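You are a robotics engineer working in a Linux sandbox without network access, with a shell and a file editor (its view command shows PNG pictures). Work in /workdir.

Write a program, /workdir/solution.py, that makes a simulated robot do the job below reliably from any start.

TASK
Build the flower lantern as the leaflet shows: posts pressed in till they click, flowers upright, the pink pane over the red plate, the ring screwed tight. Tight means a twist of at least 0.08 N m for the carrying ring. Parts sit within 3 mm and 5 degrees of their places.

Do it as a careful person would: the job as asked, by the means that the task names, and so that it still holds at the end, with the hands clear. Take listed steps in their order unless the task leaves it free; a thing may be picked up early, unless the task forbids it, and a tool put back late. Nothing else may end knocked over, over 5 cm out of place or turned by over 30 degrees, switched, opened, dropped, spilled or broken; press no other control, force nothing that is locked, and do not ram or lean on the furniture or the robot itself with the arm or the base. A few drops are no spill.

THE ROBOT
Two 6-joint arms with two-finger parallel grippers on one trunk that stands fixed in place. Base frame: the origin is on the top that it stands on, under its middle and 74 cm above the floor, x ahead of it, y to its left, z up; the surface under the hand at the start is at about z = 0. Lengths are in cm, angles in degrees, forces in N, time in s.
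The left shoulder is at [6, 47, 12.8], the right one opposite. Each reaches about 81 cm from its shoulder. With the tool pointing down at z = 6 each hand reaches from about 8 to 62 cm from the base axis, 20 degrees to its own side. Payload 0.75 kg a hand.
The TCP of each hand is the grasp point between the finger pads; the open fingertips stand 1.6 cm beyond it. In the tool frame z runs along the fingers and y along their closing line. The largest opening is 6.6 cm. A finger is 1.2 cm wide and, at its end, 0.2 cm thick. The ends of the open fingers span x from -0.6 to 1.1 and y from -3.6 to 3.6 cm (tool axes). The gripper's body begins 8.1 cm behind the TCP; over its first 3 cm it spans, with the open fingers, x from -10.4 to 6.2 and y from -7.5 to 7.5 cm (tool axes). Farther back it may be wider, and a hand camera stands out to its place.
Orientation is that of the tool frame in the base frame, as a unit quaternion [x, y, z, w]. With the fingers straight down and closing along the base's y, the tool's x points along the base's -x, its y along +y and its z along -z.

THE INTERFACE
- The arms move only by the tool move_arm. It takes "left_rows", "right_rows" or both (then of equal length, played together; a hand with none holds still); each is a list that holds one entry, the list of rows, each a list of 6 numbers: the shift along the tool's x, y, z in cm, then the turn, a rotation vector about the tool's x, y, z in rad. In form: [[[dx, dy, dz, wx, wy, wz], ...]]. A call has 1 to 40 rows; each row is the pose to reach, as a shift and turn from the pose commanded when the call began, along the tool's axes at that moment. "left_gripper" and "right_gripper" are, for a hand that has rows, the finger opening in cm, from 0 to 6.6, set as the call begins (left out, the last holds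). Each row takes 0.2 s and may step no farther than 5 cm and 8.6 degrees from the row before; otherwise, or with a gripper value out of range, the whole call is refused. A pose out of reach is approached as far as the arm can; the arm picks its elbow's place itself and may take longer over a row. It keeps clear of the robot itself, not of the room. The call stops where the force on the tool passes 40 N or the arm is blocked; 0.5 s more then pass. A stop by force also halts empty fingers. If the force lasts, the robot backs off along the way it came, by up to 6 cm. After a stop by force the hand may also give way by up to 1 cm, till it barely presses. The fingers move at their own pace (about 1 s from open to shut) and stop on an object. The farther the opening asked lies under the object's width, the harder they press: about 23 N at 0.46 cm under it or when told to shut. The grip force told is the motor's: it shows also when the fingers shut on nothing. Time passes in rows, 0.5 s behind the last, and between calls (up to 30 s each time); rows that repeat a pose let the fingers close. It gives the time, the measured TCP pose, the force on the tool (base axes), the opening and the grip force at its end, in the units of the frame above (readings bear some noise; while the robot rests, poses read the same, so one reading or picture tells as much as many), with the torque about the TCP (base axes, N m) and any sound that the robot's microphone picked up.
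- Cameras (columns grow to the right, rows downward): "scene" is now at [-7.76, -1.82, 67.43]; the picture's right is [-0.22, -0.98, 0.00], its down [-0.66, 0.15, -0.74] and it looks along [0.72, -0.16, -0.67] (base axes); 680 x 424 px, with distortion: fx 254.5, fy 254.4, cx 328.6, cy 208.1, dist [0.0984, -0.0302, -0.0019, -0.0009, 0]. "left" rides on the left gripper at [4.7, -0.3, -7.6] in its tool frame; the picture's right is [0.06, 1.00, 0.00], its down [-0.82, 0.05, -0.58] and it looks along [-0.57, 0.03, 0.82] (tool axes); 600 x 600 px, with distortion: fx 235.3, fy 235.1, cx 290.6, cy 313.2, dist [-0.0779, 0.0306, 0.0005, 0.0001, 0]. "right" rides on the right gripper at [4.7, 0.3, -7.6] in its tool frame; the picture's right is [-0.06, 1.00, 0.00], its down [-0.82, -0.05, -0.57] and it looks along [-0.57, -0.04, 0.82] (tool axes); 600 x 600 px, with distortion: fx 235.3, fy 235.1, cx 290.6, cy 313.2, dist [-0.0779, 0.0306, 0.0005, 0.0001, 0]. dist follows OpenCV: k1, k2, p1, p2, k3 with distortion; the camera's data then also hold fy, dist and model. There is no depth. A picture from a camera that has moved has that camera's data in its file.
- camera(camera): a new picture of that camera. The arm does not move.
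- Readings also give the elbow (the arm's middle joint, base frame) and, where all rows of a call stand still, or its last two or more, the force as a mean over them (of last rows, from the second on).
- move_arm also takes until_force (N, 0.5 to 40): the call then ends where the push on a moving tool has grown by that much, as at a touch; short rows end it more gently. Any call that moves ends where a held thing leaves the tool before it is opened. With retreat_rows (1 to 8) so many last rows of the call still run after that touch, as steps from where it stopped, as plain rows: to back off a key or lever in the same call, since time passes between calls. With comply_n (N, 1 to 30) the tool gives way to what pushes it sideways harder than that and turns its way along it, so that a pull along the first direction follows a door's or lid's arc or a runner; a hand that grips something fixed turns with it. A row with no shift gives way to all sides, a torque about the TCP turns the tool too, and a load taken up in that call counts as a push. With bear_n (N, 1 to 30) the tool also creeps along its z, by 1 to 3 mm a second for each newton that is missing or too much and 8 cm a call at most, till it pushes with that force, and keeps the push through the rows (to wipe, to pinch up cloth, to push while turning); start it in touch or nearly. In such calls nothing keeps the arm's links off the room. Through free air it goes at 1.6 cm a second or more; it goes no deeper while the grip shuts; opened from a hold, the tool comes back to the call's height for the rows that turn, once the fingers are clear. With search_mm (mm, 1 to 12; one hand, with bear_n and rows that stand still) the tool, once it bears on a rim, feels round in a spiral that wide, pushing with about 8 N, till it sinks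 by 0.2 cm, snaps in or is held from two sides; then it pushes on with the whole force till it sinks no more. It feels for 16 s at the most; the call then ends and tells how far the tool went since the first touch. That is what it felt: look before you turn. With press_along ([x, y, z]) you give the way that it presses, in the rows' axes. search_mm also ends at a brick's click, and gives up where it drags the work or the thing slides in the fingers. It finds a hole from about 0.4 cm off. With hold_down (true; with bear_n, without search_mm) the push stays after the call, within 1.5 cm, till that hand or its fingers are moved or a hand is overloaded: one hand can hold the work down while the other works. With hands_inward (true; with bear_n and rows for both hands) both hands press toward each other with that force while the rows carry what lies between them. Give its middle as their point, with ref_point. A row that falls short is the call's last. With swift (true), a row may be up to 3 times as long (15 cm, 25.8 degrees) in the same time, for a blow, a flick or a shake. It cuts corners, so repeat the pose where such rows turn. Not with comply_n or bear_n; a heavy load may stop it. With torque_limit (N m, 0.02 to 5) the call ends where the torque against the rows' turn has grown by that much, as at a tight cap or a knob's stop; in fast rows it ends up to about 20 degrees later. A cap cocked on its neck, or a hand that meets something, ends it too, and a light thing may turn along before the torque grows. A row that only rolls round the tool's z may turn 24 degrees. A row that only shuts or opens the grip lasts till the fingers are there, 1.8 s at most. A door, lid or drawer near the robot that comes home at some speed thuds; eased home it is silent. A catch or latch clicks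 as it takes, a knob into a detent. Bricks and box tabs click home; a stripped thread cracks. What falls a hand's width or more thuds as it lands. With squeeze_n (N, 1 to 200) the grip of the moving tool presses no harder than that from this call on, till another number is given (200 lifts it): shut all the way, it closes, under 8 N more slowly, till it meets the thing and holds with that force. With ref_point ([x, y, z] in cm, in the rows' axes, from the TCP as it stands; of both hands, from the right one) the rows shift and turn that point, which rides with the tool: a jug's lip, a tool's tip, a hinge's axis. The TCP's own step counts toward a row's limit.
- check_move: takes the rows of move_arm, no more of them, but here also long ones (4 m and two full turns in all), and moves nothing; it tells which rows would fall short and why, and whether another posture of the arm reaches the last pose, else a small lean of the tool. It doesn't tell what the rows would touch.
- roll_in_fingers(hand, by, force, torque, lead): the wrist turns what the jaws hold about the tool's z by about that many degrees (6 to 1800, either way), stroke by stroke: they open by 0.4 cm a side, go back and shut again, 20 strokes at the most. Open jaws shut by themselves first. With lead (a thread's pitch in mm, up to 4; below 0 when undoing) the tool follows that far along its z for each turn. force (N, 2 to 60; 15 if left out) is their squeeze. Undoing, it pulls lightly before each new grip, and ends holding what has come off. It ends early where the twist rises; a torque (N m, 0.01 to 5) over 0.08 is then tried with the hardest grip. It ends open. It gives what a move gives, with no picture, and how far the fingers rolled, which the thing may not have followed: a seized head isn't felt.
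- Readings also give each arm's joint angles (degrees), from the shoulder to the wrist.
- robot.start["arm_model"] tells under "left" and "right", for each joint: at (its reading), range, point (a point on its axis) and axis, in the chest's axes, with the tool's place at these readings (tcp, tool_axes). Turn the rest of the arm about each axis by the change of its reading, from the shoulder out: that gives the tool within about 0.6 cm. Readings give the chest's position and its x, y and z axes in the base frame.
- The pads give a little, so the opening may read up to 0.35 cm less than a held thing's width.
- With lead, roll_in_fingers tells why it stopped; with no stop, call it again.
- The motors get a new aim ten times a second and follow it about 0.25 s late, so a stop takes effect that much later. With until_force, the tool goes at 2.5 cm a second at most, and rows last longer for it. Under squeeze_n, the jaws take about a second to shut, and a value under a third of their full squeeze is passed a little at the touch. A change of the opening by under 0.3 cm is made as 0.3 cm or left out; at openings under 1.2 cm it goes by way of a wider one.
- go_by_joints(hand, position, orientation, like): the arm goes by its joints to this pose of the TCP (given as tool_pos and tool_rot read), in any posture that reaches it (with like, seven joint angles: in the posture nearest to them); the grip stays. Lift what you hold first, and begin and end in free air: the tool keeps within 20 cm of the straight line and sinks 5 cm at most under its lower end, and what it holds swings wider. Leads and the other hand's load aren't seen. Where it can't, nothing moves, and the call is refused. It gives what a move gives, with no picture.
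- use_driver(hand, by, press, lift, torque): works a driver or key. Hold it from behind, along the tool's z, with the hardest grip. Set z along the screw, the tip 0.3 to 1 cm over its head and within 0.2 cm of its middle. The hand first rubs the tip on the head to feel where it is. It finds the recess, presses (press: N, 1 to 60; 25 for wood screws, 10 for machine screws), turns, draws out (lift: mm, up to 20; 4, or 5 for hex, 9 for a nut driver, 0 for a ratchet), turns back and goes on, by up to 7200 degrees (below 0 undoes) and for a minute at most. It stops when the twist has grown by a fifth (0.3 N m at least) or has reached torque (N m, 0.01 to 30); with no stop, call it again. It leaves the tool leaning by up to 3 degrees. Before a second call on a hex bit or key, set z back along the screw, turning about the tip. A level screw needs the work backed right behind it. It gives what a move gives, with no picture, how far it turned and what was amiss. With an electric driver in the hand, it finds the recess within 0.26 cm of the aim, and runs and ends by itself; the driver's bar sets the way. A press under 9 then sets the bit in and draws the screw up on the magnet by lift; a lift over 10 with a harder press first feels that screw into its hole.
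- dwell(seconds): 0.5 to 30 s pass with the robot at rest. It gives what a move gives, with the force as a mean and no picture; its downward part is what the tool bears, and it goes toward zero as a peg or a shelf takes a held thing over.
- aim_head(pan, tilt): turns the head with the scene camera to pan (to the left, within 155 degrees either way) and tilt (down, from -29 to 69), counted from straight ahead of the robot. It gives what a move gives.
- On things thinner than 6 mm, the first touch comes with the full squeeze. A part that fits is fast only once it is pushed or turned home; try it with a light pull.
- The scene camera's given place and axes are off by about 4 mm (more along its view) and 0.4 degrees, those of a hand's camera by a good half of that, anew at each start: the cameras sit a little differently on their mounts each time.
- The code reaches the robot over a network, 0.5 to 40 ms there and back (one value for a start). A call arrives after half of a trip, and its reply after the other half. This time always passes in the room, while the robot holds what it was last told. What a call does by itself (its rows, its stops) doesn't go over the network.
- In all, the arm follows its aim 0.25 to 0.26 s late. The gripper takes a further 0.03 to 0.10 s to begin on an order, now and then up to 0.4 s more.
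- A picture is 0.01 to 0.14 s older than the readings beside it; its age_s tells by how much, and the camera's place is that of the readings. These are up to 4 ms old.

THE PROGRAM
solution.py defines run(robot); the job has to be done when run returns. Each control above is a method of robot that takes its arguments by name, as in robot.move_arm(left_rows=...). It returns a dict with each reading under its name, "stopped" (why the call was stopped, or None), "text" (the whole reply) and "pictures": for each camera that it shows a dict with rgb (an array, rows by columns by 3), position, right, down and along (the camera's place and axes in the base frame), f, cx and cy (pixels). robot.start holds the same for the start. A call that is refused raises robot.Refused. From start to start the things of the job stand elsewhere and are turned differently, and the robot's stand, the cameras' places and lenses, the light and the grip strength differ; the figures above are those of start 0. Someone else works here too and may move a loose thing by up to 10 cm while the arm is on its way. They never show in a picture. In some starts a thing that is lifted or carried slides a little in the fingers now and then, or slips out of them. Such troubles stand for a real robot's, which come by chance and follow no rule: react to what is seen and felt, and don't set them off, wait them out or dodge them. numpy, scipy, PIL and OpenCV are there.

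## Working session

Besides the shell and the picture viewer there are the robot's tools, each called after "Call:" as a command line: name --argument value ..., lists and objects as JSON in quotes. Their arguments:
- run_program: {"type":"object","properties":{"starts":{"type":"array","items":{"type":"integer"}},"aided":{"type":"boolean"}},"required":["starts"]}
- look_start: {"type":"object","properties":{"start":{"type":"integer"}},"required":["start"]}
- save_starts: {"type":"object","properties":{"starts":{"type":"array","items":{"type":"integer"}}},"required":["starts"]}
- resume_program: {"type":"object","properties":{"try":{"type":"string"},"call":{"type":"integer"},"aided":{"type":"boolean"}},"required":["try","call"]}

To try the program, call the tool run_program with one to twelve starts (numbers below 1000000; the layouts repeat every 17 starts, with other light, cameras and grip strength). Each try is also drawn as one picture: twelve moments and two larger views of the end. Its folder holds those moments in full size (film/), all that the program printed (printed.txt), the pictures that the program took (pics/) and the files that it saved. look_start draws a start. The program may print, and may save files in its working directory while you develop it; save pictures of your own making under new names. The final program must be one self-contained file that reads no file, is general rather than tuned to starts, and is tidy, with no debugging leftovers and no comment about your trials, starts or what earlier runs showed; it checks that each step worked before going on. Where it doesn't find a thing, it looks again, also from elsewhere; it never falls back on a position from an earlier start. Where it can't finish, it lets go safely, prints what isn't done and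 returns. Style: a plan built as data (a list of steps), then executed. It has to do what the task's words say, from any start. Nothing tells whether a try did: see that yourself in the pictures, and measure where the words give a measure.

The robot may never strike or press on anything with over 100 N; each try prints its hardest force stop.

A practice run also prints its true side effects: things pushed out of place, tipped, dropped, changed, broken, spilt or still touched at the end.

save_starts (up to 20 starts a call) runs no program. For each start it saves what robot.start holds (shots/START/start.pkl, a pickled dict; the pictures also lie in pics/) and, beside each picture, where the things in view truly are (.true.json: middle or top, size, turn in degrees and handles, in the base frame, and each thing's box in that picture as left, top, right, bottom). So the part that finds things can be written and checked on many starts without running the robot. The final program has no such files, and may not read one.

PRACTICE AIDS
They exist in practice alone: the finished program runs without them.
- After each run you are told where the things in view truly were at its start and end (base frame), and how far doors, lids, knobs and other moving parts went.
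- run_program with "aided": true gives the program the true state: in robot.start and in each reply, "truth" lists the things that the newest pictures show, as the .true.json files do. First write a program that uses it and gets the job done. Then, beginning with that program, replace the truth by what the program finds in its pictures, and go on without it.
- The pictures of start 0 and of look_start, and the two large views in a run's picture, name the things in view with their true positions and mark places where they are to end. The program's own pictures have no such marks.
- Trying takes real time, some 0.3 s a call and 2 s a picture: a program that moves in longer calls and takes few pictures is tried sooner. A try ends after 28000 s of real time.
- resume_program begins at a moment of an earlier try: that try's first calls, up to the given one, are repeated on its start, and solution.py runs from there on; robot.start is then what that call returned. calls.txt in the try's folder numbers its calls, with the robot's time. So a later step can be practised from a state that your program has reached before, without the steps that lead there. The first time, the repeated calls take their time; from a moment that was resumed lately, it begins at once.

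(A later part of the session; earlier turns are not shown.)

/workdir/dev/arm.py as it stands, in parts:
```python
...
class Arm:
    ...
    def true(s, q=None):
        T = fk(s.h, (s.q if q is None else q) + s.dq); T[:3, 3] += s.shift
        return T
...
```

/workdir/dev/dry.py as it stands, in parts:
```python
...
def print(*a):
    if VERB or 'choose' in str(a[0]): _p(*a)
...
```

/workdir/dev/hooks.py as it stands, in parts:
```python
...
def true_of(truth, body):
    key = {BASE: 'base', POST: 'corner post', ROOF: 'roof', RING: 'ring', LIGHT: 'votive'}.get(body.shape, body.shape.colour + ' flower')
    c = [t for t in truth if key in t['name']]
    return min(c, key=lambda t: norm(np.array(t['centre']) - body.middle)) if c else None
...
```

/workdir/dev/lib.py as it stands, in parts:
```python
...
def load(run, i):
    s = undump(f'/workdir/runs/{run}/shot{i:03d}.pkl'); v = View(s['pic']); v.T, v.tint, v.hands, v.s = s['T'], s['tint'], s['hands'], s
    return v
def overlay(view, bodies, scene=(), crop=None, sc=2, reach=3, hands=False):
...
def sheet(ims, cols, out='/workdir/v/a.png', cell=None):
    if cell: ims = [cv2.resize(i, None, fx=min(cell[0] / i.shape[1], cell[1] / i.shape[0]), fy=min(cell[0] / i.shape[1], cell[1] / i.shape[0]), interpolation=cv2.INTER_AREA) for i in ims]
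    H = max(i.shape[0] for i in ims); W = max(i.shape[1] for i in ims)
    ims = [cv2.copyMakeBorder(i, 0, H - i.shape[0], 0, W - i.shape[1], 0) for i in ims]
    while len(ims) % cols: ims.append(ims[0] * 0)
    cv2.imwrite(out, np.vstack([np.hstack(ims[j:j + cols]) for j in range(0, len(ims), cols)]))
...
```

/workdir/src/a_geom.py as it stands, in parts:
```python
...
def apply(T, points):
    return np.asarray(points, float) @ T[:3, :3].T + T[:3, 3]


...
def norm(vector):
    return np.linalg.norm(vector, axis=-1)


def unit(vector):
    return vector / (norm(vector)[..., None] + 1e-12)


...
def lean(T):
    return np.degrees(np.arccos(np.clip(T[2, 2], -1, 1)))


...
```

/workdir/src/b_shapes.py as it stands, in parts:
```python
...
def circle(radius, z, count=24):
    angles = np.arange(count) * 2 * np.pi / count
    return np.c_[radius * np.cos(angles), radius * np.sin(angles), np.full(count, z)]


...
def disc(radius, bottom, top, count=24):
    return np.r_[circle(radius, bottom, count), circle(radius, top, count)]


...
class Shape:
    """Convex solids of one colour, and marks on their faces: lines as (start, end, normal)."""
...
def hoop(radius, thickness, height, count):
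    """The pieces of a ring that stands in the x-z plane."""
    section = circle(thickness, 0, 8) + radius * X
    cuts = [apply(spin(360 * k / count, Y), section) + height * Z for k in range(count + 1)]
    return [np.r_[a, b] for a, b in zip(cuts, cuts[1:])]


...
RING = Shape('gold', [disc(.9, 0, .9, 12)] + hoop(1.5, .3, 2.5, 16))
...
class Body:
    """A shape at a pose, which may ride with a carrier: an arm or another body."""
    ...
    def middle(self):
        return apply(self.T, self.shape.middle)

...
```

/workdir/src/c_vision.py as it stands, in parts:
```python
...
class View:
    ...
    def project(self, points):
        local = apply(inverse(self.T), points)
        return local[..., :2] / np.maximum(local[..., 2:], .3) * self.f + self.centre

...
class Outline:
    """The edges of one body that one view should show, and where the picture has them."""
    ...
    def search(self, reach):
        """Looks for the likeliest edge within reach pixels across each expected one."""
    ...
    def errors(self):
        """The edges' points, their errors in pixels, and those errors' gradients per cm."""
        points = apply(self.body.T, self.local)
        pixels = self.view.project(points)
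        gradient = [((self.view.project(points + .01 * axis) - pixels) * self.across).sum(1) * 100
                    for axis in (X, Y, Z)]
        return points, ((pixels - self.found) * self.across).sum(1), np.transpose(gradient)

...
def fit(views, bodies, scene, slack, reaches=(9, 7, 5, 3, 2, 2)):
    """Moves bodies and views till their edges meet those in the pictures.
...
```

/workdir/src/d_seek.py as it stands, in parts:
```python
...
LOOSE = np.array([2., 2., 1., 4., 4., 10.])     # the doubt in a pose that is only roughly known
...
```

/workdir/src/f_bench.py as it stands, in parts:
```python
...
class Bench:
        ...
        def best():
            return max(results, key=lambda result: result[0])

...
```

```bash
cd /workdir && cat dev/hooks.py dev/x2.py dev/r0.py dev/lib.py dev/ed.py dev/dry.py dev/world.py; ls runs shots | head -80
```

```text
# ---- dev hooks
import pickle, time, sys, traceback, os
np.set_printoptions(precision=2, suppress=True, linewidth=200)
if __name__ == '<run_path>':
    _log = open('log.txt', 'w', buffering=1); _print = print
    def print(*a, **k): _print(*a, file=_log, **k)
class Proxy:
    def __init__(s, robot): s.__dict__.update(r=robot, n=0, shots=0, clock=0, start=robot.start, Refused=robot.Refused, last=robot.start, truth=robot.start.get('truth', []))
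    def __getattr__(s, k):
        f = getattr(s.r, k)
        def call(**kw):
            r = f(**kw); s.n += 1; s.last = r; s.clock = r.get('clock', s.clock)
            if k == 'camera': s.truth = r.get('truth', [])
            if r.get('stopped'): print('   [%d] STOP' % s.n, r['stopped'])
            extra = {a: b for a, b in r.items() if 'sound' in a or 'heard' in a}
            if extra: print('   [%d]' % s.n, extra)
            return r
        return call
def _names():
    d = {id(v): ('g', k) for k, v in globals().items() if isinstance(v, (type, Shape, Body)) and not k.startswith('_') and (not isinstance(v, type) or v.__module__ == Shape.__module__)}
    d.update({id(v): ('p', k) for k, v in PANES.items()}); return d
def dump(obj, name):
    names = _names()
    class P(pickle.Pickler):
        def persistent_id(s, o): return ('r', 0) if isinstance(o, Proxy) else names.get(id(o))
    with open(name, 'wb') as f: P(f).dump(obj)
def undump(name, robot=None):
    class U(pickle.Unpickler):
        def persistent_load(s, p): return robot if p[0] == 'r' else PANES[p[1]] if p[0] == 'p' else globals()[p[1]]
    return U(open(name, 'rb')).load()
_look = Bench.look
def _saving_look(self, arm=None):
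    v = _look(self, arm); r = self.robot; name = arm.side if arm else 'scene'
    v.number = r.shots
    dump(dict(pic=r.last['pictures'][name], cam=name, T=v.T, tint=v.tint, hands=v.hands, truth=r.truth, call=r.n, things=self.things,
              arms={a.side: dict(q=a.q, error=a.error, gap=a.gap, mount=a.mount, T=a.T, load=a.load) for a in self.arms}), 'shot%03d.pkl' % r.shots)
    r.shots += 1
    return v
Bench.look = _saving_look
def true_of(truth, body):
    key = {BASE: 'base', POST: 'corner post', ROOF: 'roof', RING: 'ring', LIGHT: 'votive'}.get(body.shape, body.shape.colour + ' flower')
    c = [t for t in truth if key in t['name']]
    return min(c, key=lambda t: norm(np.array(t['centre']) - body.middle)) if c else None
def tell(bench, body, tag=''):
    t = true_of(bench.robot.truth, body)
    s = '%s %s %s yaw %.1f lean %.1f' % (tag, body.shape.colour, body.T[:3, 3], bearing(body.T[:3, 0]), lean(body.T))
    if t: s += ' | true c %s yaw %s tilt %s foot %s dxy %s' % (t['centre'], t['yaw'], t['tilt'], t['foot_top_z'], (body.middle - t['centre'])[:2])
    print(s)
def checkpoint(bench, tag):
    dump((bench, bench.robot.n, bench.robot.shots), 'state_%s.pkl' % tag)
    print('== %s call %d clock %.0f real %.0f cpu %.0f' % (tag, bench.robot.n, bench.robot.clock, time.time() - _t0, time.process_time()))
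_t0 = time.time()
def resume(robot, run, tag):
    p = Proxy(robot); bench, p.n, p.shots = undump('/workdir/runs/%s/state_%s.pkl' % (run, tag), p); return bench
def rel(bench, part):
    t, tb = true_of(bench.robot.truth, part), true_of(bench.robot.truth, bench.base)
    d = part.middle - bench.base.middle
    print('  rel', part.shape.colour, d, 'lean %.1f' % lean(part.T), *(('err', d - np.subtract(t['centre'], tb['centre']), 'tilt', t['tilt'], 'foot', t['foot_top_z'], 'base', tb['centre'], tb['yaw']) if t and tb else ()))
NAMES = 'cal survey base light post1 post2 post3 post4 plate blue yellow green pink roof ring tight'.split()
STEPS = [(n, *s[1:]) for n, s in zip(NAMES, PLAN)]
def go(b, first=None, last=None):
    try:
        for step in STEPS[NAMES.index(first) if first else 0: NAMES.index(last) + 1 if last else None]:
            if not carry_out(b, *step): break
    except Exception:
        print(traceback.format_exc()); checkpoint(b, 'fail')
def run(robot):
    go(Bench(Proxy(robot)))
import os, pickle, glob, time, sys, json
for _f in sorted(glob.glob('/workdir/src/[a-z]_*.py')) + ['/workdir/dev/hooks.py']: exec(compile(open(_f).read(), _f, 'exec'))
def load(run, i):
    s = undump(f'/workdir/runs/{run}/shot{i:03d}.pkl'); v = View(s['pic']); v.T, v.tint, v.hands, v.s = s['T'], s['tint'], s['hands'], s
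    return v
def overlay(view, bodies, scene=(), crop=None, sc=2, reach=3, hands=False):
    img = cv2.resize(view.rgb[..., ::-1].copy(), None, fx=sc, fy=sc, interpolation=cv2.INTER_CUBIC)
    pts = []
    for b in bodies:
        o = Outline(view, b, list(scene) + list(bodies)); o.search(reach)
        if not len(o.local): continue
        P, e, _ = o.errors(); uv = view.project(P); pts.append(uv)
        for p, ee, s, bo in zip(uv, e, o.seen, o.border):
            col = (0, 0, 255) if not s or abs(ee) > 1.2 else (0, 255, 0) if bo else (255, 128, 0)
            cv2.circle(img, tuple((((p + .5) * sc - .5) * 8).astype(int)), 6, col, -1, cv2.LINE_AA, 3)
    if hands:
        m = cv2.resize(view.silhouette(view.hands), None, fx=sc, fy=sc, interpolation=cv2.INTER_NEAREST)
        cv2.drawContours(img, cv2.findContours(m, cv2.RETR_LIST, cv2.CHAIN_APPROX_NONE)[0], -1, (255, 0, 255), 1)
    if isinstance(crop, str) and pts:
        p = np.vstack(pts); crop = np.r_[np.maximum(p.min(0) - 15, 0), p.max(0) + 15].astype(int)
    if crop is not None and not isinstance(crop, str): img = img[int(crop[1] * sc):int(crop[3] * sc), int(crop[0] * sc):int(crop[2] * sc)]
    return img
def sheet(ims, cols, out='/workdir/v/a.png', cell=None):
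    if cell: ims = [cv2.resize(i, None, fx=min(cell[0] / i.shape[1], cell[1] / i.shape[0]), fy=min(cell[0] / i.shape[1], cell[1] / i.shape[0]), interpolation=cv2.INTER_AREA) for i in ims]
    H = max(i.shape[0] for i in ims); W = max(i.shape[1] for i in ims)
    ims = [cv2.copyMakeBorder(i, 0, H - i.shape[0], 0, W - i.shape[1], 0) for i in ims]
    while len(ims) % cols: ims.append(ims[0] * 0)
    cv2.imwrite(out, np.vstack([np.hstack(ims[j:j + cols]) for j in range(0, len(ims), cols)]))
def truebody(t):
    n = t['name']; c = np.array(t['centre'])
    sh = BASE if 'base' in n else POST if 'corner post' in n else ROOF if 'roof' in n else RING if 'ring' in n else LIGHT if 'votive' in n else PANES.get(n.split()[0])
    if sh is None: return None
    return Body(sh, pose((c[0], c[1], t['foot_top_z'][0]), rot(t['yaw'] * Z)))
def truths(k):
    tr = {}
    for c in ('scene', 'left', 'right'):
        for t in json.load(open(f'/workdir/shots/{k}/pics/000_{c}.true.json'))['things']: tr[t['name'] + str(t['centre'])] = t
    return list(tr.values())
class Fake:
    "kinematic robot without pictures"
    Refused = Exception
    def __init__(s, k):
        s.start = pickle.load(open(f'/workdir/shots/{k}/start.pkl', 'rb')); s.n = s.rows = 0
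        s.T = {h: read_pose(s.start, h) for h in ('left', 'right')}; s.gap = dict(left=6.6, right=6.6); s.c = {h: links(h, joints(h, T) + SAG)[2] for h, T in s.T.items()}
    def reply(s):
        r = dict(stopped=None); s.n += 1
        for h, T in s.T.items(): r.update({h + '_tool_pos': T[:3, 3], h + '_tool_rot': Rotation.from_matrix(T[:3, :3]).as_quat(), h + '_finger_gap': s.gap[h], h + '_finger_force': 0, h + '_contact_force': 0})
        return r
    def move_arm(s, **kw):
        for h in s.T:
            if h + '_rows' in kw:
                rows = np.array(kw[h + '_rows'][0]); s.rows += len(rows); q0 = joints(h, s.T[h]); last = np.eye(4)
                for row in rows:
                    D = pose(row[:3], rot(np.degrees(row[3:]))); o = offset(D, last); last = D; assert norm(o[:3]) <= 5 and norm(o[3:]) <= 8.6
                    c = joints(h, s.c[h] @ D) - SAG; q0 = np.clip(q0, c - PLAY, c + PLAY)
                s.c[h] = s.c[h] @ D; s.T[h] = links(h, q0)[2]
            if h + '_gripper' in kw: s.gap[h] = max(kw[h + '_gripper'], .4)
        return s.reply()

class Shot(Bench):
    "a bench made from a saved shot"
    def __init__(s, v):
        th = v.s['things']; s.base = [t for t in th if t.shape is BASE][0]; s.holders = [t for t in th if t.shape.colour == 'table']; s.parts = [t for t in th if t is not s.base and t not in s.holders]
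        s.v = v; v.number = 0; s.witness = None; s.robot = type('R', (), dict(truth=v.s['truth']))
    def look(s, arm=None): return s.v
def sub(f, a, b):
    f = '/workdir/src/' + f; s = open(f).read(); assert s.count(a) == 1, (f, a, s.count(a)); open(f, 'w').write(s.replace(a, b))
def span(f, a, b, new):
    "replace from a up to (not including) b"
    f = '/workdir/src/' + f; s = open(f).read(); assert s.count(a) == 1, (f, a, s.count(a)); i = s.index(a); j = s.index(b, i + 1) if b else len(s); open(f, 'w').write(s[:i] + new + s[j:])
exec(open('/workdir/dev/world.py').read())
# dry run of the motions with perfect sight
import types
class NS(types.SimpleNamespace): __hash__ = object.__hash__
def fake_look(self, arm=None): return NS(number=0, at=lambda *a: np.zeros(3), share=lambda c: 0, project=lambda p: p)
Bench.look = fake_look
Bench.refit = Bench.align = lambda *a: 1
def check(*a): pass
def rel(*a): pass
_cw = Bench.call_witness
def cw(b, arm):
    _cw(b, arm); w = b.witness; _p('  witness', w.camera(w.q)[:3, 3] - arm.T[:3, 3] * [1, 1, 0], 'tilt %.0f' % (180 - lean(w.T)), 'faceon %.2f' % abs(unit(w.camera(w.q)[:3, 3] - arm.load.middle) @ arm.T[:3, 1]), w.q, 'gap %.1f' % min(x.gap(y, 20) for x in w.bodies(w.q, 6.6) for y in arm.bodies(arm.q, 1)))
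Bench.call_witness = cw
def examine(b, arm, body):
    if body.shape is RING and not body.carrier and lean(body.T) > 45:
        body.T = min((pose(np.r_[body.middle[:2], 0]) @ T for t in (101, -101) for T in resting(RING, [.9], t, range(0, 360, 5))), key=lambda T: norm(offset(T, body.T)))
def fit(*a): return 1
def checkpoint(*a): pass
def tell(*a): pass
_f = Arm.fingers
def fingers(self, opening, squeeze=200):
    _f(self, opening)
    if not opening: self.robot.r.gap[self.side] = self.gap = WIDTH[0]
Arm.fingers = fingers
WIDTH = [0]; _c = choose
def choose(*a):
    r = _c(*a)
    if r: WIDTH[0] = r[1].width
    if DETAIL and a[1].shape in DETAIL and a[2] == [a[0].right]:
        b, body = a[:2]
        for g in ([r[1]] if r else a[3]):
            T = body.T @ g.T; q = b.right.solve(T)
            _p('   strain', b.right.strain(T), b.right.strain(T @ pose(-STANDOFF * Z)), q, 'left', b.left.q)
            _p('   ', np.array([[x.gap(y) for y in b.left.bodies(b.left.q, b.left.gap)[:3]] for x in b.right.bodies(q, g.opening)[:3]]).ravel())
            _p('   ', [round(float(min(x.gap(y) for y in b.others(body))), 2) for x in b.right.bodies(q, g.opening)], [round(float(x.gap(LEAFLET)), 2) for x in b.right.bodies(q, g.opening)], [easiest(b, b.right, body, g.T, [goal], a[5])[0] for goal in a[4][:2]])
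            for goal in a[4][:0]:
                q = b.right.solve(goal @ g.T); _p('   goal', b.right.strain(goal @ g.T), [round(float(min(x.gap(y) for y in b.others(body, b.base))), 2) for x in b.right.bodies(q, 3)])
    return r
exec(open('/workdir/dev/x2.py').read())
_p = print
def print(*a):
    if VERB or 'choose' in str(a[0]): _p(*a)
VERB = 0; DETAIL = [RING, PANES['blue'], PANES['yellow']] if os.environ.get('D') else []
for k in map(int, sys.argv[1:]):
    b = world(k); b.plate = 0; _p('start', k)
    for name, f, *args in [s for s in STEPS[2:] if not os.environ.get("S") or s[0] in os.environ["S"].split()]:
        t0, n0, r0 = time.time(), b.robot.n, b.robot.r.rows; b.right.clicked = True
        try: f(b, *args)
        except Trouble as e: _p('  TROUBLE', e, traceback.extract_tb(sys.exc_info()[2])[1:4])
        _p(name, 'calls', b.robot.n - n0, 'rows', b.robot.r.rows - r0, 'cpu %.1f' % (time.time() - t0))
exec(open('/workdir/dev/lib.py').read())
def world(k):
    r = Proxy(Fake(k)); b = Bench(r)
    tr = truths(k)
    if k == 0: tr.append(dict(name='votive', centre=[63.4, 25.9, 2.5], yaw=0, tilt=0, foot_top_z=[0, 5]))
    bodies = [(truebody(t), t) for t in tr if truebody(t)]
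    b.base = [x for x, t in bodies if x.shape is BASE][0]; b.parts = [x for x, t in bodies if x.shape is not BASE]
    board = [t for t in tr if 'pane rack' in t['name']]
    for x, t in bodies:
        if t['tilt'] > 10 and x.shape is LIGHT:
            d = np.sign(t['centre'][0] - board[0]['centre'][0]) * rot((board[0]['yaw'] - 90) * Z)[:, 0]
            x.T = pose(t['centre'], rot(t['tilt'] * np.cross(Z, d))) @ pose(-2.5 * Z)
        if t['tilt'] > 10 and x.shape is RING: x.T = pose(np.r_[t['centre'][:2], 0]) @ resting(RING, [.9], 101, [t['yaw']])[0]
    b.holders = [Body(HOLDERS[p.shape], p.T) for p in b.parts if p.shape in HOLDERS]; b.floor = 3
    for a in b.arms: b.park(a)
    return b
if len(sys.argv) > 1 and sys.argv[1] == "all":
  for k in range(17):
    b = world(k); t0 = time.time(); print('start', k, b.base.T[:2, 3], b.loose(LIGHT)[0].middle)
    try:
        arm, g, goal = choose(b, b.base, b.arms, [(pose(WORKPLACE) @ spin(t), 1) for t in QUARTERS]); print('     turn %.0f' % offset(goal, b.base.T)[5])
        b.base.T = pose(WORKPLACE)
        choose(b, b.loose(LIGHT)[0], b.arms, [(b.base.T @ pose(Z) @ spin(turn), 5) for turn in range(0, 360, 15)])
    except Trouble as e: print('  ', e)
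runs:
002_start3
003_start0
004_start0
005_start0
005_start14
005_start2
006_start0
007_start0
008_start0
009_start0
010_start0
011_start0
012_start0
013_start0
014_start0
015_start0
016_start0
017_start0
017_start10
017_start7
018_start0
018_start10
018_start7
019_start0
019_start10
019_start11
019_start4
019_start7
019_start9
020_start0
020_start3
020_start9
021_start0
021_start12
021_start16
021_start3
021_start7
021_start9
022_start3
023_start0
023_start11
023_start3
023_start4
023_start7
023_start9

shots:
0
1
10
11
12
13
14
15
16
2
3
4
5
6
7
8
9
```

```bash
cd /workdir && for s in 4 7 11 0; do echo "--- $s"; awk '/^== roof/{f=1} f' runs/023_start$s/log.txt | grep -v "^  File\|^    \(raise\|self\|require\|action\|offer\|arm\|pick\|set_down\)\|Traceback\|\^\^\|~~" | head -30; done; python - <<'E'
import json
for k in (0,1,2,10,3,4):
    for c in ('scene','left','right'):
        for t in json.load(open(f'/workdir/shots/{k}/pics/000_{c}.true.json'))['things']:
            if 'ring' in t['name']: print(k,c,t); break
E
```

```text
--- 4
== roof call 471 clock 828 real 1613 cpu 228
  choose left cost 0.70 tilt 5 heading 30
  refit gold [107] [0.76 0.78 0.75] [-0.03 -0.23 -0.09  0.12  0.33  0.23]
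  refit gold [107] [0.79 0.78 0.77] [ 0.01 -0.01 -0.   -0.22  0.24 -0.35]
  examine 107 trust 0.79 gold [45.87 34.9   1.05] yaw -61.0 lean 100.6 | true c [44.1, 33.5, 1.5] yaw -60.0 tilt 101 foot [0.2, 2.9] dxy [-0.08  0.37]
  choose left cost 0.26 tilt 6 heading 29
   [478] STOP stopped in row 1 (left hand): the force on the tool passed its limit at 40 N (the readings are from after the stop); the commanded pose is now the measured one
Trouble in trying to ring: the left arm was stopped: stopped in row 1 (left hand): the force on the tool passed its limit at 40 N (the readings are from after the stop); the commanded pose is now the measured one
                 for twist in between(np.zeros(6), offset(b, a), np.repeat([step, 3 * step], 3))], **options)
<run_path>.Trouble: the left arm was stopped: stopped in row 1 (left hand): the force on the tool passed its limit at 40 N (the readings are from after the stop); the commanded pose is now the measured one

== trouble478 call 478 clock 848 real 1634 cpu 231
again 0.67 gold [45.93 34.87  1.91] yaw -62.5 lean 103.5 | true c [44.2, 33.5, 1.5] yaw -60.0 tilt 101 foot [0.2, 2.9] dxy [-0.12  0.38]
  choose left cost 0.71 tilt 9 heading -152
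  refit gold [115] [0.75 0.81 0.81] [-0.48 -0.17 -0.55 -0.02  0.06  1.65]
  examine 115 trust 0.81 gold [45.45 34.69  1.36] yaw -60.8 lean 103.5 | true c [44.2, 33.5, 1.5] yaw -60.0 tilt 101 foot [0.2, 2.9] dxy [-0.56  0.16]
  choose left cost 0.28 tilt 9 heading -150
   [500] STOP stopped in row 1 (left hand): the force on the tool passed its limit at 40 N (the readings are from after the stop); the commanded pose is now the measured one
Trouble in trying to ring: the left arm was stopped: stopped in row 1 (left hand): the force on the tool passed its limit at 40 N (the readings are from after the stop); the commanded pose is now the measured one
                 for twist in between(np.zeros(6), offset(b, a), np.repeat([step, 3 * step], 3))], **options)
<run_path>.Trouble: the left arm was stopped: stopped in row 1 (left hand): the force on the tool passed its limit at 40 N (the readings are from after the stop); the commanded pose is now the measured one

== trouble500 call 500 clock 886 real 1685 cpu 236
again 0.66 gold [45.9  35.17  1.13] yaw -58.1 lean 100.6 | true c [44.2, 33.4, 1.5] yaw -60.0 tilt 101 foot [0.2, 2.9] dxy [-0.08  0.65]
  choose left cost 0.70 tilt 6 heading -148
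  refit gold [123] [0.69 0.8  0.78] [-0.4  -0.54 -0.03  0.3   1.73 -2.5 ]
  refit gold [123] [0.78 0.78 0.79] [ 0.03 -0.01 -0.07 -0.24  1.54 -0.27]
  examine 123 trust 0.79 gold [45.5  34.61  1.07] yaw -61.1 lean 99.5 | true c [44.2, 33.4, 1.5] yaw -60.0 tilt 101 foot [0.2, 2.9] dxy [-0.56  0.18]
  choose left cost 0.29 tilt 4 heading -151
   [522] STOP stopped in row 1 (left hand): the force on the tool passed its limit at 40 N (the readings are from after the stop); the commanded pose is now the measured one
--- 7
== roof call 428 clock 729 real 1449 cpu 196
  choose left cost 0.73 tilt 6 heading -26
  refit gold [100] [0.74 0.73 0.74] [-0.09 -0.24  0.16 -1.6   0.1   0.67]
  refit gold [100] [0.74 0.74 0.72] [-0.03  0.04  0.16 -1.43  0.19  0.18]
  examine 100 trust 0.74 gold [53.24 30.61  1.28] yaw -114.9 lean 101.5 | true c [51.0, 31.5, 1.5] yaw -114.0 tilt 101 foot [0.2, 2.9] dxy [ 0.32 -0.02]
  choose left cost 0.30 tilt 7 heading -25
   [437] STOP stopped in row 1 (left hand): the force on the tool passed its limit at 44 N (the readings are from after the stop); the commanded pose is now the measured one
Trouble in trying to ring: the left arm was stopped: stopped in row 1 (left hand): the force on the tool passed its limit at 44 N (the readings are from after the stop); the commanded pose is now the measured one
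                 for twist in between(np.zeros(6), offset(b, a), np.repeat([step, 3 * step], 3))], **options)
<run_path>.Trouble: the left arm was stopped: stopped in row 1 (left hand): the force on the tool passed its limit at 44 N (the readings are from after the stop); the commanded pose is now the measured one

== trouble437 call 437 clock 749 real 1475 cpu 197
again 0.63 gold [53.33 30.78  1.33] yaw -116.6 lean 102.2 | true c [51.0, 31.4, 1.5] yaw -114.0 tilt 101 foot [0.2, 2.9] dxy [0.44 0.3 ]
  choose left cost 0.74 tilt 8 heading -26
  refit gold [108] [0.89] [-0.1  -0.18  0.16 -0.96 -0.87  0.82]
  examine 108 trust 0.89 gold [53.23 30.6   1.49] yaw -115.9 lean 103.4 | true c [51.0, 31.4, 1.5] yaw -114.0 tilt 101 foot [0.2, 2.9] dxy [0.34 0.09]
  choose left cost 0.31 tilt 9 heading -25
   [461] STOP stopped in row 1 (left hand): the force on the tool passed its limit at 42 N (the readings are from after the stop); the commanded pose is now the measured one
Trouble in trying to ring: the left arm was stopped: stopped in row 1 (left hand): the force on the tool passed its limit at 42 N (the readings are from after the stop); the commanded pose is now the measured one
                 for twist in between(np.zeros(6), offset(b, a), np.repeat([step, 3 * step], 3))], **options)
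<run_path>.Trouble: the left arm was stopped: stopped in row 1 (left hand): the force on the tool passed its limit at 42 N (the readings are from after the stop); the commanded pose is now the measured one

== trouble461 call 461 clock 783 real 1534 cpu 203
again 0.66 gold [53.31 30.77  1.51] yaw -117.9 lean 104.2 | true c [51.1, 31.4, 1.5] yaw -114.0 tilt 101 foot [0.2, 2.9] dxy [0.35 0.3 ]
  choose left cost 0.75 tilt 10 heading -27
  refit gold [116] [0.8  0.79 0.77] [-0.01 -0.25 -0.13 -0.66  0.03  1.9 ]
  examine 116 trust 0.80 gold [53.3  30.51  1.37] yaw -116.0 lean 104.5 | true c [51.1, 31.4, 1.5] yaw -114.0 tilt 101 foot [0.2, 2.9] dxy [ 0.31 -0.02]
  choose left cost 0.31 tilt 11 heading -25
   [483] STOP stopped in row 1 (left hand): the force on the tool passed its limit at 46 N (the readings are from after the stop); the commanded pose is now the measured one
Trouble in trying to ring: the left arm was stopped: stopped in row 1 (left hand): the force on the tool passed its limit at 46 N (the readings are from after the stop); the commanded pose is now the measured one
--- 11
== roof call 438 clock 770 real 1459 cpu 210
  choose left cost 0.71 tilt 5 heading -121
  refit gold [107] [0.79 0.81 0.78] [ 0.32 -0.31 -0.19 -0.5   0.27 -1.13]
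  examine 107 trust 0.81 gold [43.15 35.3   1.  ] yaw -31.9 lean 99.2 | true c [42.1, 33.3, 1.5] yaw -33.0 tilt 101 foot [0.2, 2.9] dxy [-0.07  0.2 ]
  choose left cost 0.25 tilt 5 heading -122
   [446] STOP stopped in row 1 (left hand): the force on the tool passed its limit at 52 N (the readings are from after the stop); the commanded pose is now the measured one
Trouble in trying to ring: the left arm was stopped: stopped in row 1 (left hand): the force on the tool passed its limit at 52 N (the readings are from after the stop); the commanded pose is now the measured one
                 for twist in between(np.zeros(6), offset(b, a), np.repeat([step, 3 * step], 3))], **options)
<run_path>.Trouble: the left arm was stopped: stopped in row 1 (left hand): the force on the tool passed its limit at 52 N (the readings are from after the stop); the commanded pose is now the measured one

== trouble446 call 446 clock 786 real 1479 cpu 211
again 0.67 gold [42.94 35.55  1.21] yaw -29.6 lean 99.5 | true c [42.1, 33.3, 1.5] yaw -33.0 tilt 101 foot [0.2, 2.9] dxy [-0.2   0.41]
  choose left cost 0.71 tilt 5 heading -119
  refit gold [115] [0.81 0.82 0.82] [ 0.25 -0.29 -0.32 -0.68 -0.14 -2.84]
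  examine 115 trust 0.82 gold [43.19 35.27  0.9 ] yaw -32.4 lean 99.0 | true c [42.1, 33.3, 1.5] yaw -33.0 tilt 101 foot [0.2, 2.9] dxy [-0.04  0.17]
  choose left cost 0.24 tilt 4 heading -122
   [468] STOP stopped in row 1 (left hand): the force on the tool passed its limit at 47 N (the readings are from after the stop); the commanded pose is now the measured one
Trouble in trying to ring: the left arm was stopped: stopped in row 1 (left hand): the force on the tool passed its limit at 47 N (the readings are from after the stop); the commanded pose is now the measured one
                 for twist in between(np.zeros(6), offset(b, a), np.repeat([step, 3 * step], 3))], **options)
<run_path>.Trouble: the left arm was stopped: stopped in row 1 (left hand): the force on the tool passed its limit at 47 N (the readings are from after the stop); the commanded pose is now the measured one

== trouble468 call 468 clock 823 real 1538 cpu 216
again 0.65 gold [43.28 35.37  1.16] yaw -34.9 lean 97.2 | true c [42.1, 33.3, 1.5] yaw -33.0 tilt 101 foot [0.2, 2.9] dxy [-0.03  0.32]
  choose left cost 0.70 tilt 2 heading -125
  refit gold [123] [0.68 0.65 0.72] [-0.18 -0.13 -0.51  0.65  0.6   2.88]
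  refit gold [123] [0.74 0.74 0.72] [0.01 0.   0.06 0.15 0.02 0.15]
  examine 123 trust 0.74 gold [43.1  35.24  0.7 ] yaw -31.7 lean 97.9 | true c [42.1, 33.3, 1.5] yaw -33.0 tilt 101 foot [0.2, 2.9] dxy [-0.12  0.13]
  choose left cost 0.26 tilt 3 heading -122
   [490] STOP stopped in row 1 (left hand): the force on the tool passed its limit at 45 N (the readings are from after the stop); the commanded pose is now the measured one
Trouble in trying to ring: the left arm was stopped: stopped in row 1 (left hand): the force on the tool passed its limit at 45 N (the readings are from after the stop); the commanded pose is now the measured one
--- 0
== roof call 572 clock 913 real 1758 cpu 204
  choose left cost 1.44 tilt 50 heading -1
  refit gold [130] [0.85] [ 0.79  0.12 -0.19  0.48 -0.17 -1.32]
  examine 130 trust 0.85 gold [40.07 33.34  0.71] yaw 87.0 lean 0.1 | true c [39.6, 33.3, 3.1] yaw 86.0 tilt 0 foot [0.9, 5.2] dxy [0.47 0.04]
  choose left cost 1.05 tilt 50 heading -3
  at grasp [ 0.06 -0.07 -0.07  0.22  0.1  -0.07]
  gap 2.92 23.2 [ 0.19 -0.16 -0.02  0.09 -0.27 -0.13]
Trouble in trying to ring: the fingers have missed the part
<run_path>.Trouble: the fingers have missed the part

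== trouble582 call 582 clock 936 real 1781 cpu 205
again 0.74 gold [39.32 33.22  0.9 ] yaw 85.1 lean 1.8 | true c [39.7, 33.3, 3.1] yaw 87.0 tilt 0 foot [0.9, 5.2] dxy [-0.37 -0.01]
  choose left cost 1.51 tilt 50 heading -3
  refit gold [138] [0.91] [ 0.83  0.   -0.21  1.   -0.19  0.91]
  examine 138 trust 0.91 gold [40.15 33.23  0.69] yaw 86.0 lean 0.8 | true c [39.7, 33.3, 3.1] yaw 87.0 tilt 0 foot [0.9, 5.2] dxy [ 0.45 -0.04]
  choose left cost 1.08 tilt 50 heading -3
  at grasp [-0.1   0.11 -0.13  0.1   0.17  0.28]
  gap 2.96 23.1 [-0.15  0.01 -0.15  0.33  0.12 -0.25]
Trouble in trying to ring: the fingers have missed the part
<run_path>.Trouble: the fingers have missed the part

== trouble608 call 608 clock 977 real 1836 cpu 210
again 0.80 gold [39.29 33.32  0.85] yaw 87.7 lean 1.0 | true c [39.7, 33.4, 3.1] yaw 87.0 tilt 0 foot [0.9, 5.2] dxy [-0.39 -0.05]
  choose left cost 1.45 tilt 50 heading -1
  refit gold [146] [0.87] [ 0.78  0.04 -0.14  0.78 -0.15 -0.9 ]
  examine 146 trust 0.87 gold [40.07 33.36  0.71] yaw 86.8 lean 0.4 | true c [39.7, 33.4, 3.1] yaw 87.0 tilt 0 foot [0.9, 5.2] dxy [ 0.38 -0.03]
  choose left cost 1.02 tilt 50 heading -3
  at grasp [ 0.02 -0.03  0.07  0.45 -0.05 -0.41]
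  gap 2.96 23.2 [ 0.04 -0.11 -0.02  0.34 -0.07 -0.46]
Trouble in trying to ring: the fingers have missed the part
0 scene {'name': 'carrying ring', 'centre': [39.6, 33.3, 3.1], 'size': [3.6, 1.8, 4.3], 'yaw': 86.0, 'tilt': 0, 'foot_top_z': [0.9, 5.2], 'box': [158, 282, 173, 295]}
0 left {'name': 'carrying ring', 'centre': [39.6, 33.3, 3.1], 'size': [3.6, 1.8, 4.3], 'yaw': 86.0, 'tilt': 0, 'foot_top_z': [0.9, 5.2], 'box': [466, 269, 502, 290]}
0 right {'name': 'carrying ring', 'centre': [39.6, 33.3, 3.1], 'size': [3.6, 1.8, 4.3], 'yaw': 86.0, 'tilt': 0, 'foot_top_z': [0.9, 5.2]}
1 scene {'name': 'carrying ring', 'centre': [41.1, 30.5, 3.1], 'size': [3.6, 1.8, 4.3], 'yaw': 95.0, 'tilt': 0, 'foot_top_z': [0.9, 5.2], 'box': [211, 246, 225, 258]}
1 left {'name': 'carrying ring', 'centre': [41.1, 30.5, 3.1], 'size': [3.6, 1.8, 4.3], 'yaw': 95.0, 'tilt': 0, 'foot_top_z': [0.9, 5.2], 'box': [448, 279, 481, 302]}
1 right {'name': 'carrying ring', 'centre': [41.1, 30.5, 3.1], 'size': [3.6, 1.8, 4.3], 'yaw': 95.0, 'tilt': 0, 'foot_top_z': [0.9, 5.2], 'box': [593, 257, 609, 264]}
2 scene {'name': 'carrying ring', 'centre': [40.8, 31.9, 3.1], 'size': [3.6, 1.8, 4.3], 'yaw': 88.0, 'tilt': 0, 'foot_top_z': [0.9, 5.2], 'box': [167, 247, 183, 262]}
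2 left {'name': 'carrying ring', 'centre': [40.8, 31.9, 3.1], 'size': [3.6, 1.8, 4.3], 'yaw': 88.0, 'tilt': 0, 'foot_top_z': [0.9, 5.2], 'box': [449, 276, 481, 298]}
2 right {'name': 'carrying ring', 'centre': [40.8, 31.9, 3.1], 'size': [3.6, 1.8, 4.3], 'yaw': 88.0, 'tilt': 0, 'foot_top_z': [0.9, 5.2]}
10 scene {'name': 'carrying ring', 'centre': [40.4, 31.4, 3.1], 'size': [3.6, 1.8, 4.3], 'yaw': 97.0, 'tilt': 0, 'foot_top_z': [0.9, 5.2], 'box': [198, 186, 212, 198]}
10 left {'name': 'carrying ring', 'centre': [40.4, 31.4, 3.1], 'size': [3.6, 1.8, 4.3], 'yaw': 97.0, 'tilt': 0, 'foot_top_z': [0.9, 5.2], 'box': [478, 273, 514, 295]}
10 right {'name': 'carrying ring', 'centre': [40.4, 31.4, 3.1], 'size': [3.6, 1.8, 4.3], 'yaw': 97.0, 'tilt': 0, 'foot_top_z': [0.9, 5.2]}
3 scene {'name': 'carrying ring', 'centre': [41.0, 33.3, 1.6], 'size': [3.6, 1.8, 4.3], 'yaw': 106.0, 'tilt': 100, 'foot_top_z': [0.1, 3.0], 'box': [135, 239, 150, 255]}
3 left {'name': 'carrying ring', 'centre': [41.0, 33.3, 1.6], 'size': [3.6, 1.8, 4.3], 'yaw': 106.0, 'tilt': 100, 'foot_top_z': [0.1, 3.0], 'box': [-30, 203, 30, 247]}
3 right {'name': 'carrying ring', 'centre': [41.0, 33.3, 1.6], 'size': [3.6, 1.8, 4.3], 'yaw': 106.0, 'tilt': 100, 'foot_top_z': [0.1, 3.0]}
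4 scene {'name': 'carrying ring', 'centre': [44.1, 33.5, 1.5], 'size': [3.6, 1.8, 4.3], 'yaw': -60.0, 'tilt': 101, 'foot_top_z': [0.2, 2.9], 'box': [211, 156, 224, 170]}
4 left {'name': 'carrying ring', 'centre': [44.1, 33.5, 1.5], 'size': [3.6, 1.8, 4.3], 'yaw': -60.0, 'tilt': 101, 'foot_top_z': [0.2, 2.9], 'box': [452, 260, 478, 289]}
4 right {'name': 'carrying ring', 'centre': [44.1, 33.5, 1.5], 'size': [3.6, 1.8, 4.3], 'yaw': -60.0, 'tilt': 101, 'foot_top_z': [0.2, 2.9]}
```

```bash
cd /workdir && cat > /tmp/a.py <<'E'
exec(open('/workdir/dev/lib.py').read())
ims=[]
for run,i in (('023_start4',107),('023_start4',115),('023_start7',100),('023_start11',107),('023_start0',130),('023_start0',138)):
    v=load(run,i); r=[t for t in v.s['things'] if t.shape is RING][0]
    c=v.project(r.middle[None])[0]; x,y=c.astype(int)
    im=v.rgb[max(y-70,0):y+70,max(x-70,0):x+70,::-1]
    ims.append(cv2.resize(im,None,fx=4,fy=4,interpolation=cv2.INTER_CUBIC))
sheet(ims,3)
E
python /tmp/a.py
```

```text
(no output)
```

View /workdir/v/a.png

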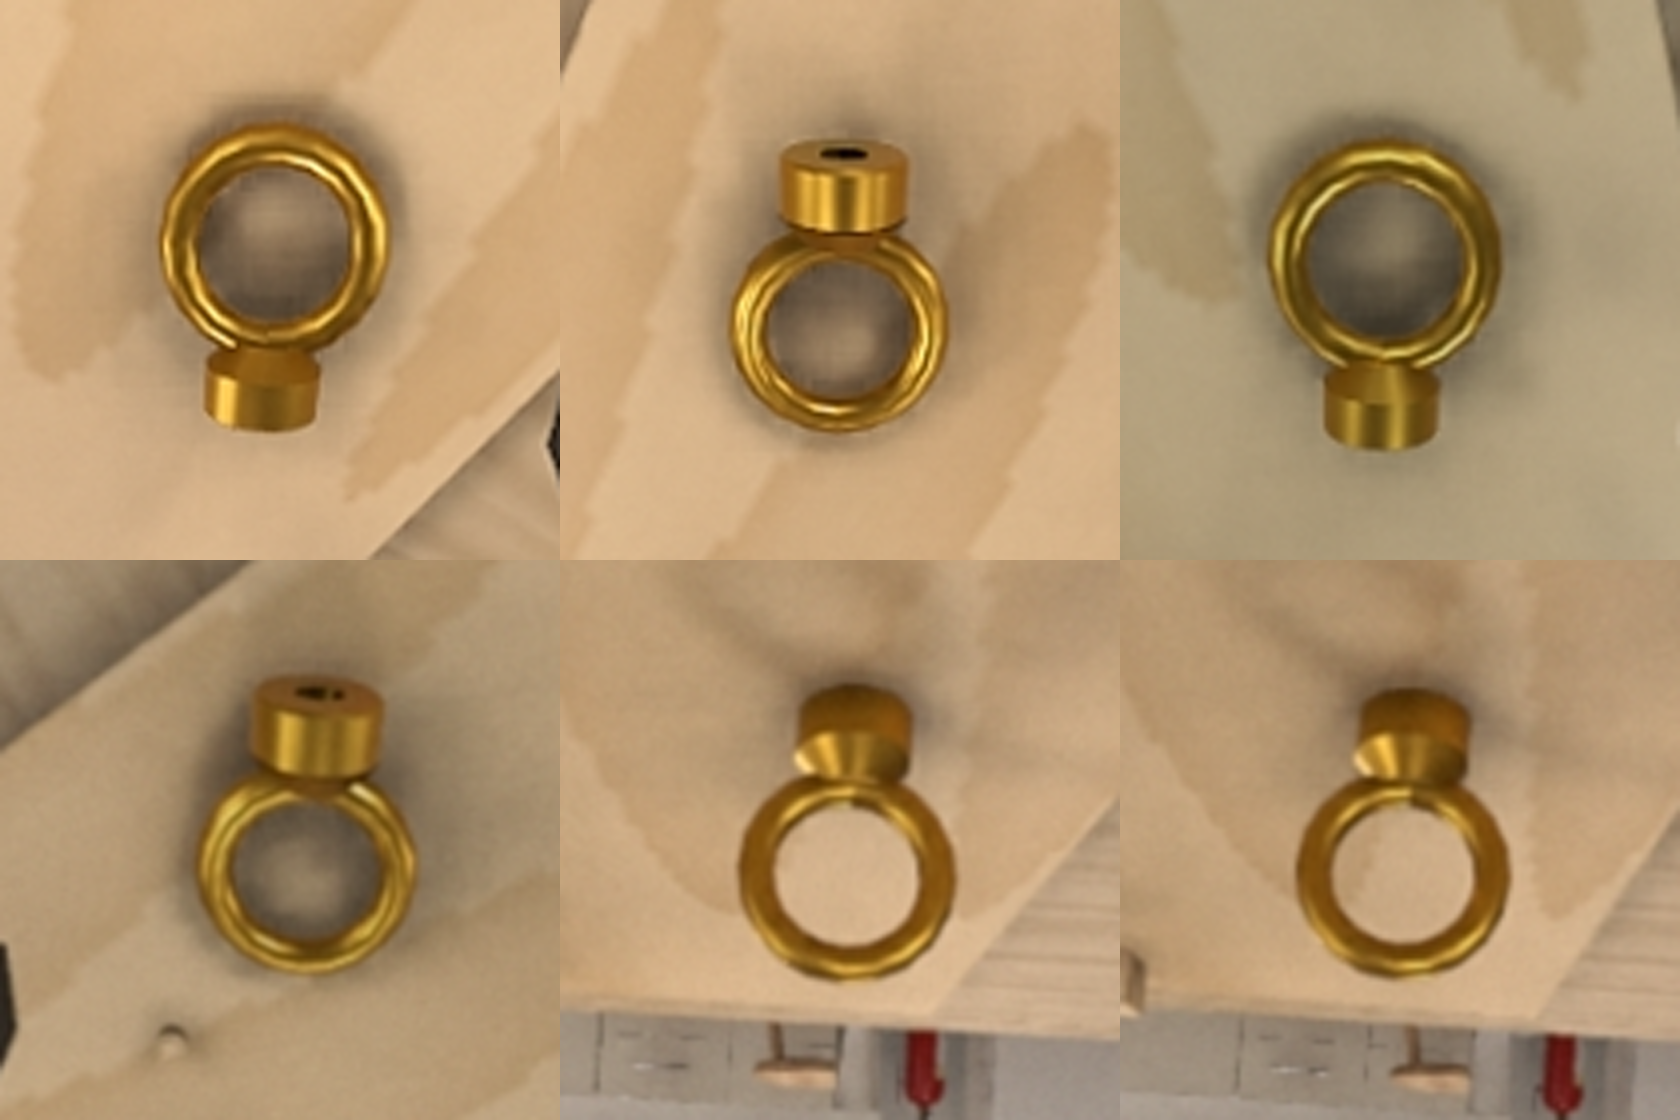

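```bash
cd /workdir && cat > /tmp/a.py <<'E'
exec(open('/workdir/dev/lib.py').read())
def mk(R,r,zc,rn,hn,hc=1.2,rc=.45):
    return Shape('gold', [np.r_[disc(rn, 0, hn, 16), circle(rc,hc,16)]] + hoop(R, r, zc, 16))
sets=[]
for run,idx in (('023_start4',(107,115,123)),('023_start7',(100,108,116)),('023_start11',(107,115,123)),('023_start0',(130,138,146))):
    for i in idx[:2]:
        v=load(run,i); r=[t for t in v.s['things'] if t.shape is RING][0]
        t=true_of(v.s['truth'],r)
        sets.append((v,r.T,t))
def ev(p,verbose=False):
    sh=mk(*p); tot=[]; 
    for v,T,t in sets:
        b=Body(sh,T)
        s=fit([v],[b],[],{b:LOOSE},(9,7,5,3,2,2))
        s=fit([v],[b],[],{b:LOOSE},(3,2,2))
        o=Outline(v,b,[]); o.search(2); e=o.errors()[1]; e=np.where(o.seen,e,2)
        c=apply(b.T,2.15*Z); d=c-t['centre']; ray=unit(c-v.T[:3,3]); dist=norm(c-v.T[:3,3])
        tot.append((s,np.sqrt(np.average(np.minimum(e**2,1.5),weights=o.weight)),d@ray/dist,norm(d-(d@ray)*ray),lean(b.T)-t['tilt']))
    tot=np.array(tot)
    if verbose: print(tot)
    return tot.mean(0)
np.set_printoptions(precision=3)
for p in ((1.5,.3,2.5,.9,.9),(1.3,.25,2.5,.8,.8),(1.25,.25,2.5,.8,.8),(1.3,.25,2.6,.8,.8),(1.3,.25,2.5,.75,.8),(1.3,.27,2.5,.8,.8),(1.3,.25,2.4,.8,.8),(1.3,.25,2.5,.8,.7),(1.3,.25,2.5,.8,.9)):
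    print(p,ev(p))
E
python /tmp/a.py
```

```text
(1.5, 0.3, 2.5, 0.9, 0.9) [0.83  0.676 0.047 0.283 0.485]
(1.3, 0.25, 2.5, 0.8, 0.8) [ 0.835  0.667 -0.077  0.293 -1.966]
(1.25, 0.25, 2.5, 0.8, 0.8) [ 0.803  0.663 -0.109  0.289 -2.271]
(1.3, 0.25, 2.6, 0.8, 0.8) [ 0.835  0.669 -0.084  0.327 -0.948]
(1.3, 0.25, 2.5, 0.75, 0.8) [ 0.822  0.683 -0.078  0.295 -0.94 ]
(1.3, 0.27, 2.5, 0.8, 0.8) [ 0.819  0.658 -0.066  0.293 -2.427]
(1.3, 0.25, 2.4, 0.8, 0.8) [ 0.896  0.605 -0.086  0.27   0.435]
(1.3, 0.25, 2.5, 0.8, 0.7) [ 0.813  0.686 -0.076  0.288 -1.029]
(1.3, 0.25, 2.5, 0.8, 0.9) [ 0.836  0.664 -0.076  0.293 -1.502]
```

```bash
cd /workdir && cat >> /tmp/a.py <<'E'
print()
p=np.array([1.4,.27,2.55,.85,.85,1.25,.45]); best=ev(p); 
for step in (.06,.03):
  for rep in range(2):
    for k in range(1,7):
        for s in (step,-step):
            q=p.copy(); q[k]+=s*(.4 if k==1 else 1 if k<5 else 2)
            if k==1: q[0]-=s*.4
            e=ev(q)
            if e[1]<best[1]: p,best=q,e; print(p,best)
ev(p,True)
sh=mk(*p); ims=[]
for v,T,t in sets:
    b=Body(sh,T); fit([v],[b],[],{b:LOOSE},(9,7,5,3,2,2)); fit([v],[b],[],{b:LOOSE},(3,2,2))
    ims.append(overlay(v,[b],crop='a',sc=4))
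sheet(ims,4)
E
sed -i 's/^for p in ((1.5.*$/for p in ():/' /tmp/a.py; time python /tmp/a.py
```

```text
[1.4  0.27 2.49 0.85 0.85 1.25 0.45] [ 0.919  0.576 -0.025  0.282  0.867]
[1.4  0.27 2.49 0.85 0.91 1.25 0.45] [ 0.912  0.576 -0.024  0.282  0.855]
[1.376 0.294 2.49  0.85  0.91  1.25  0.45 ] [ 0.863  0.554 -0.028  0.276  0.47 ]
[1.376 0.294 2.49  0.85  0.85  1.25  0.45 ] [ 0.869  0.55  -0.028  0.275  0.467]
[1.376 0.294 2.49  0.85  0.85  1.25  0.33 ] [ 0.872  0.538 -0.029  0.272  0.874]
[1.388 0.282 2.49  0.85  0.85  1.25  0.33 ] [ 0.889  0.529 -0.027  0.278  0.722]
[[ 0.849  0.606 -0.021  0.422 -1.408]
 [ 0.885  0.565 -0.022  0.538  2.195]
 [ 0.85   0.568 -0.026  0.15  -0.767]
 [ 0.838  0.596 -0.022  0.26  -0.212]
 [ 0.839  0.646 -0.019  0.351  2.156]
 [ 0.861  0.637 -0.017  0.353  2.027]
 [ 1.     0.309 -0.043  0.069  0.936]
 [ 0.99   0.304 -0.044  0.079  0.851]]
real	0m47.417s
user	0m47.357s
sys	0m0.492s
```

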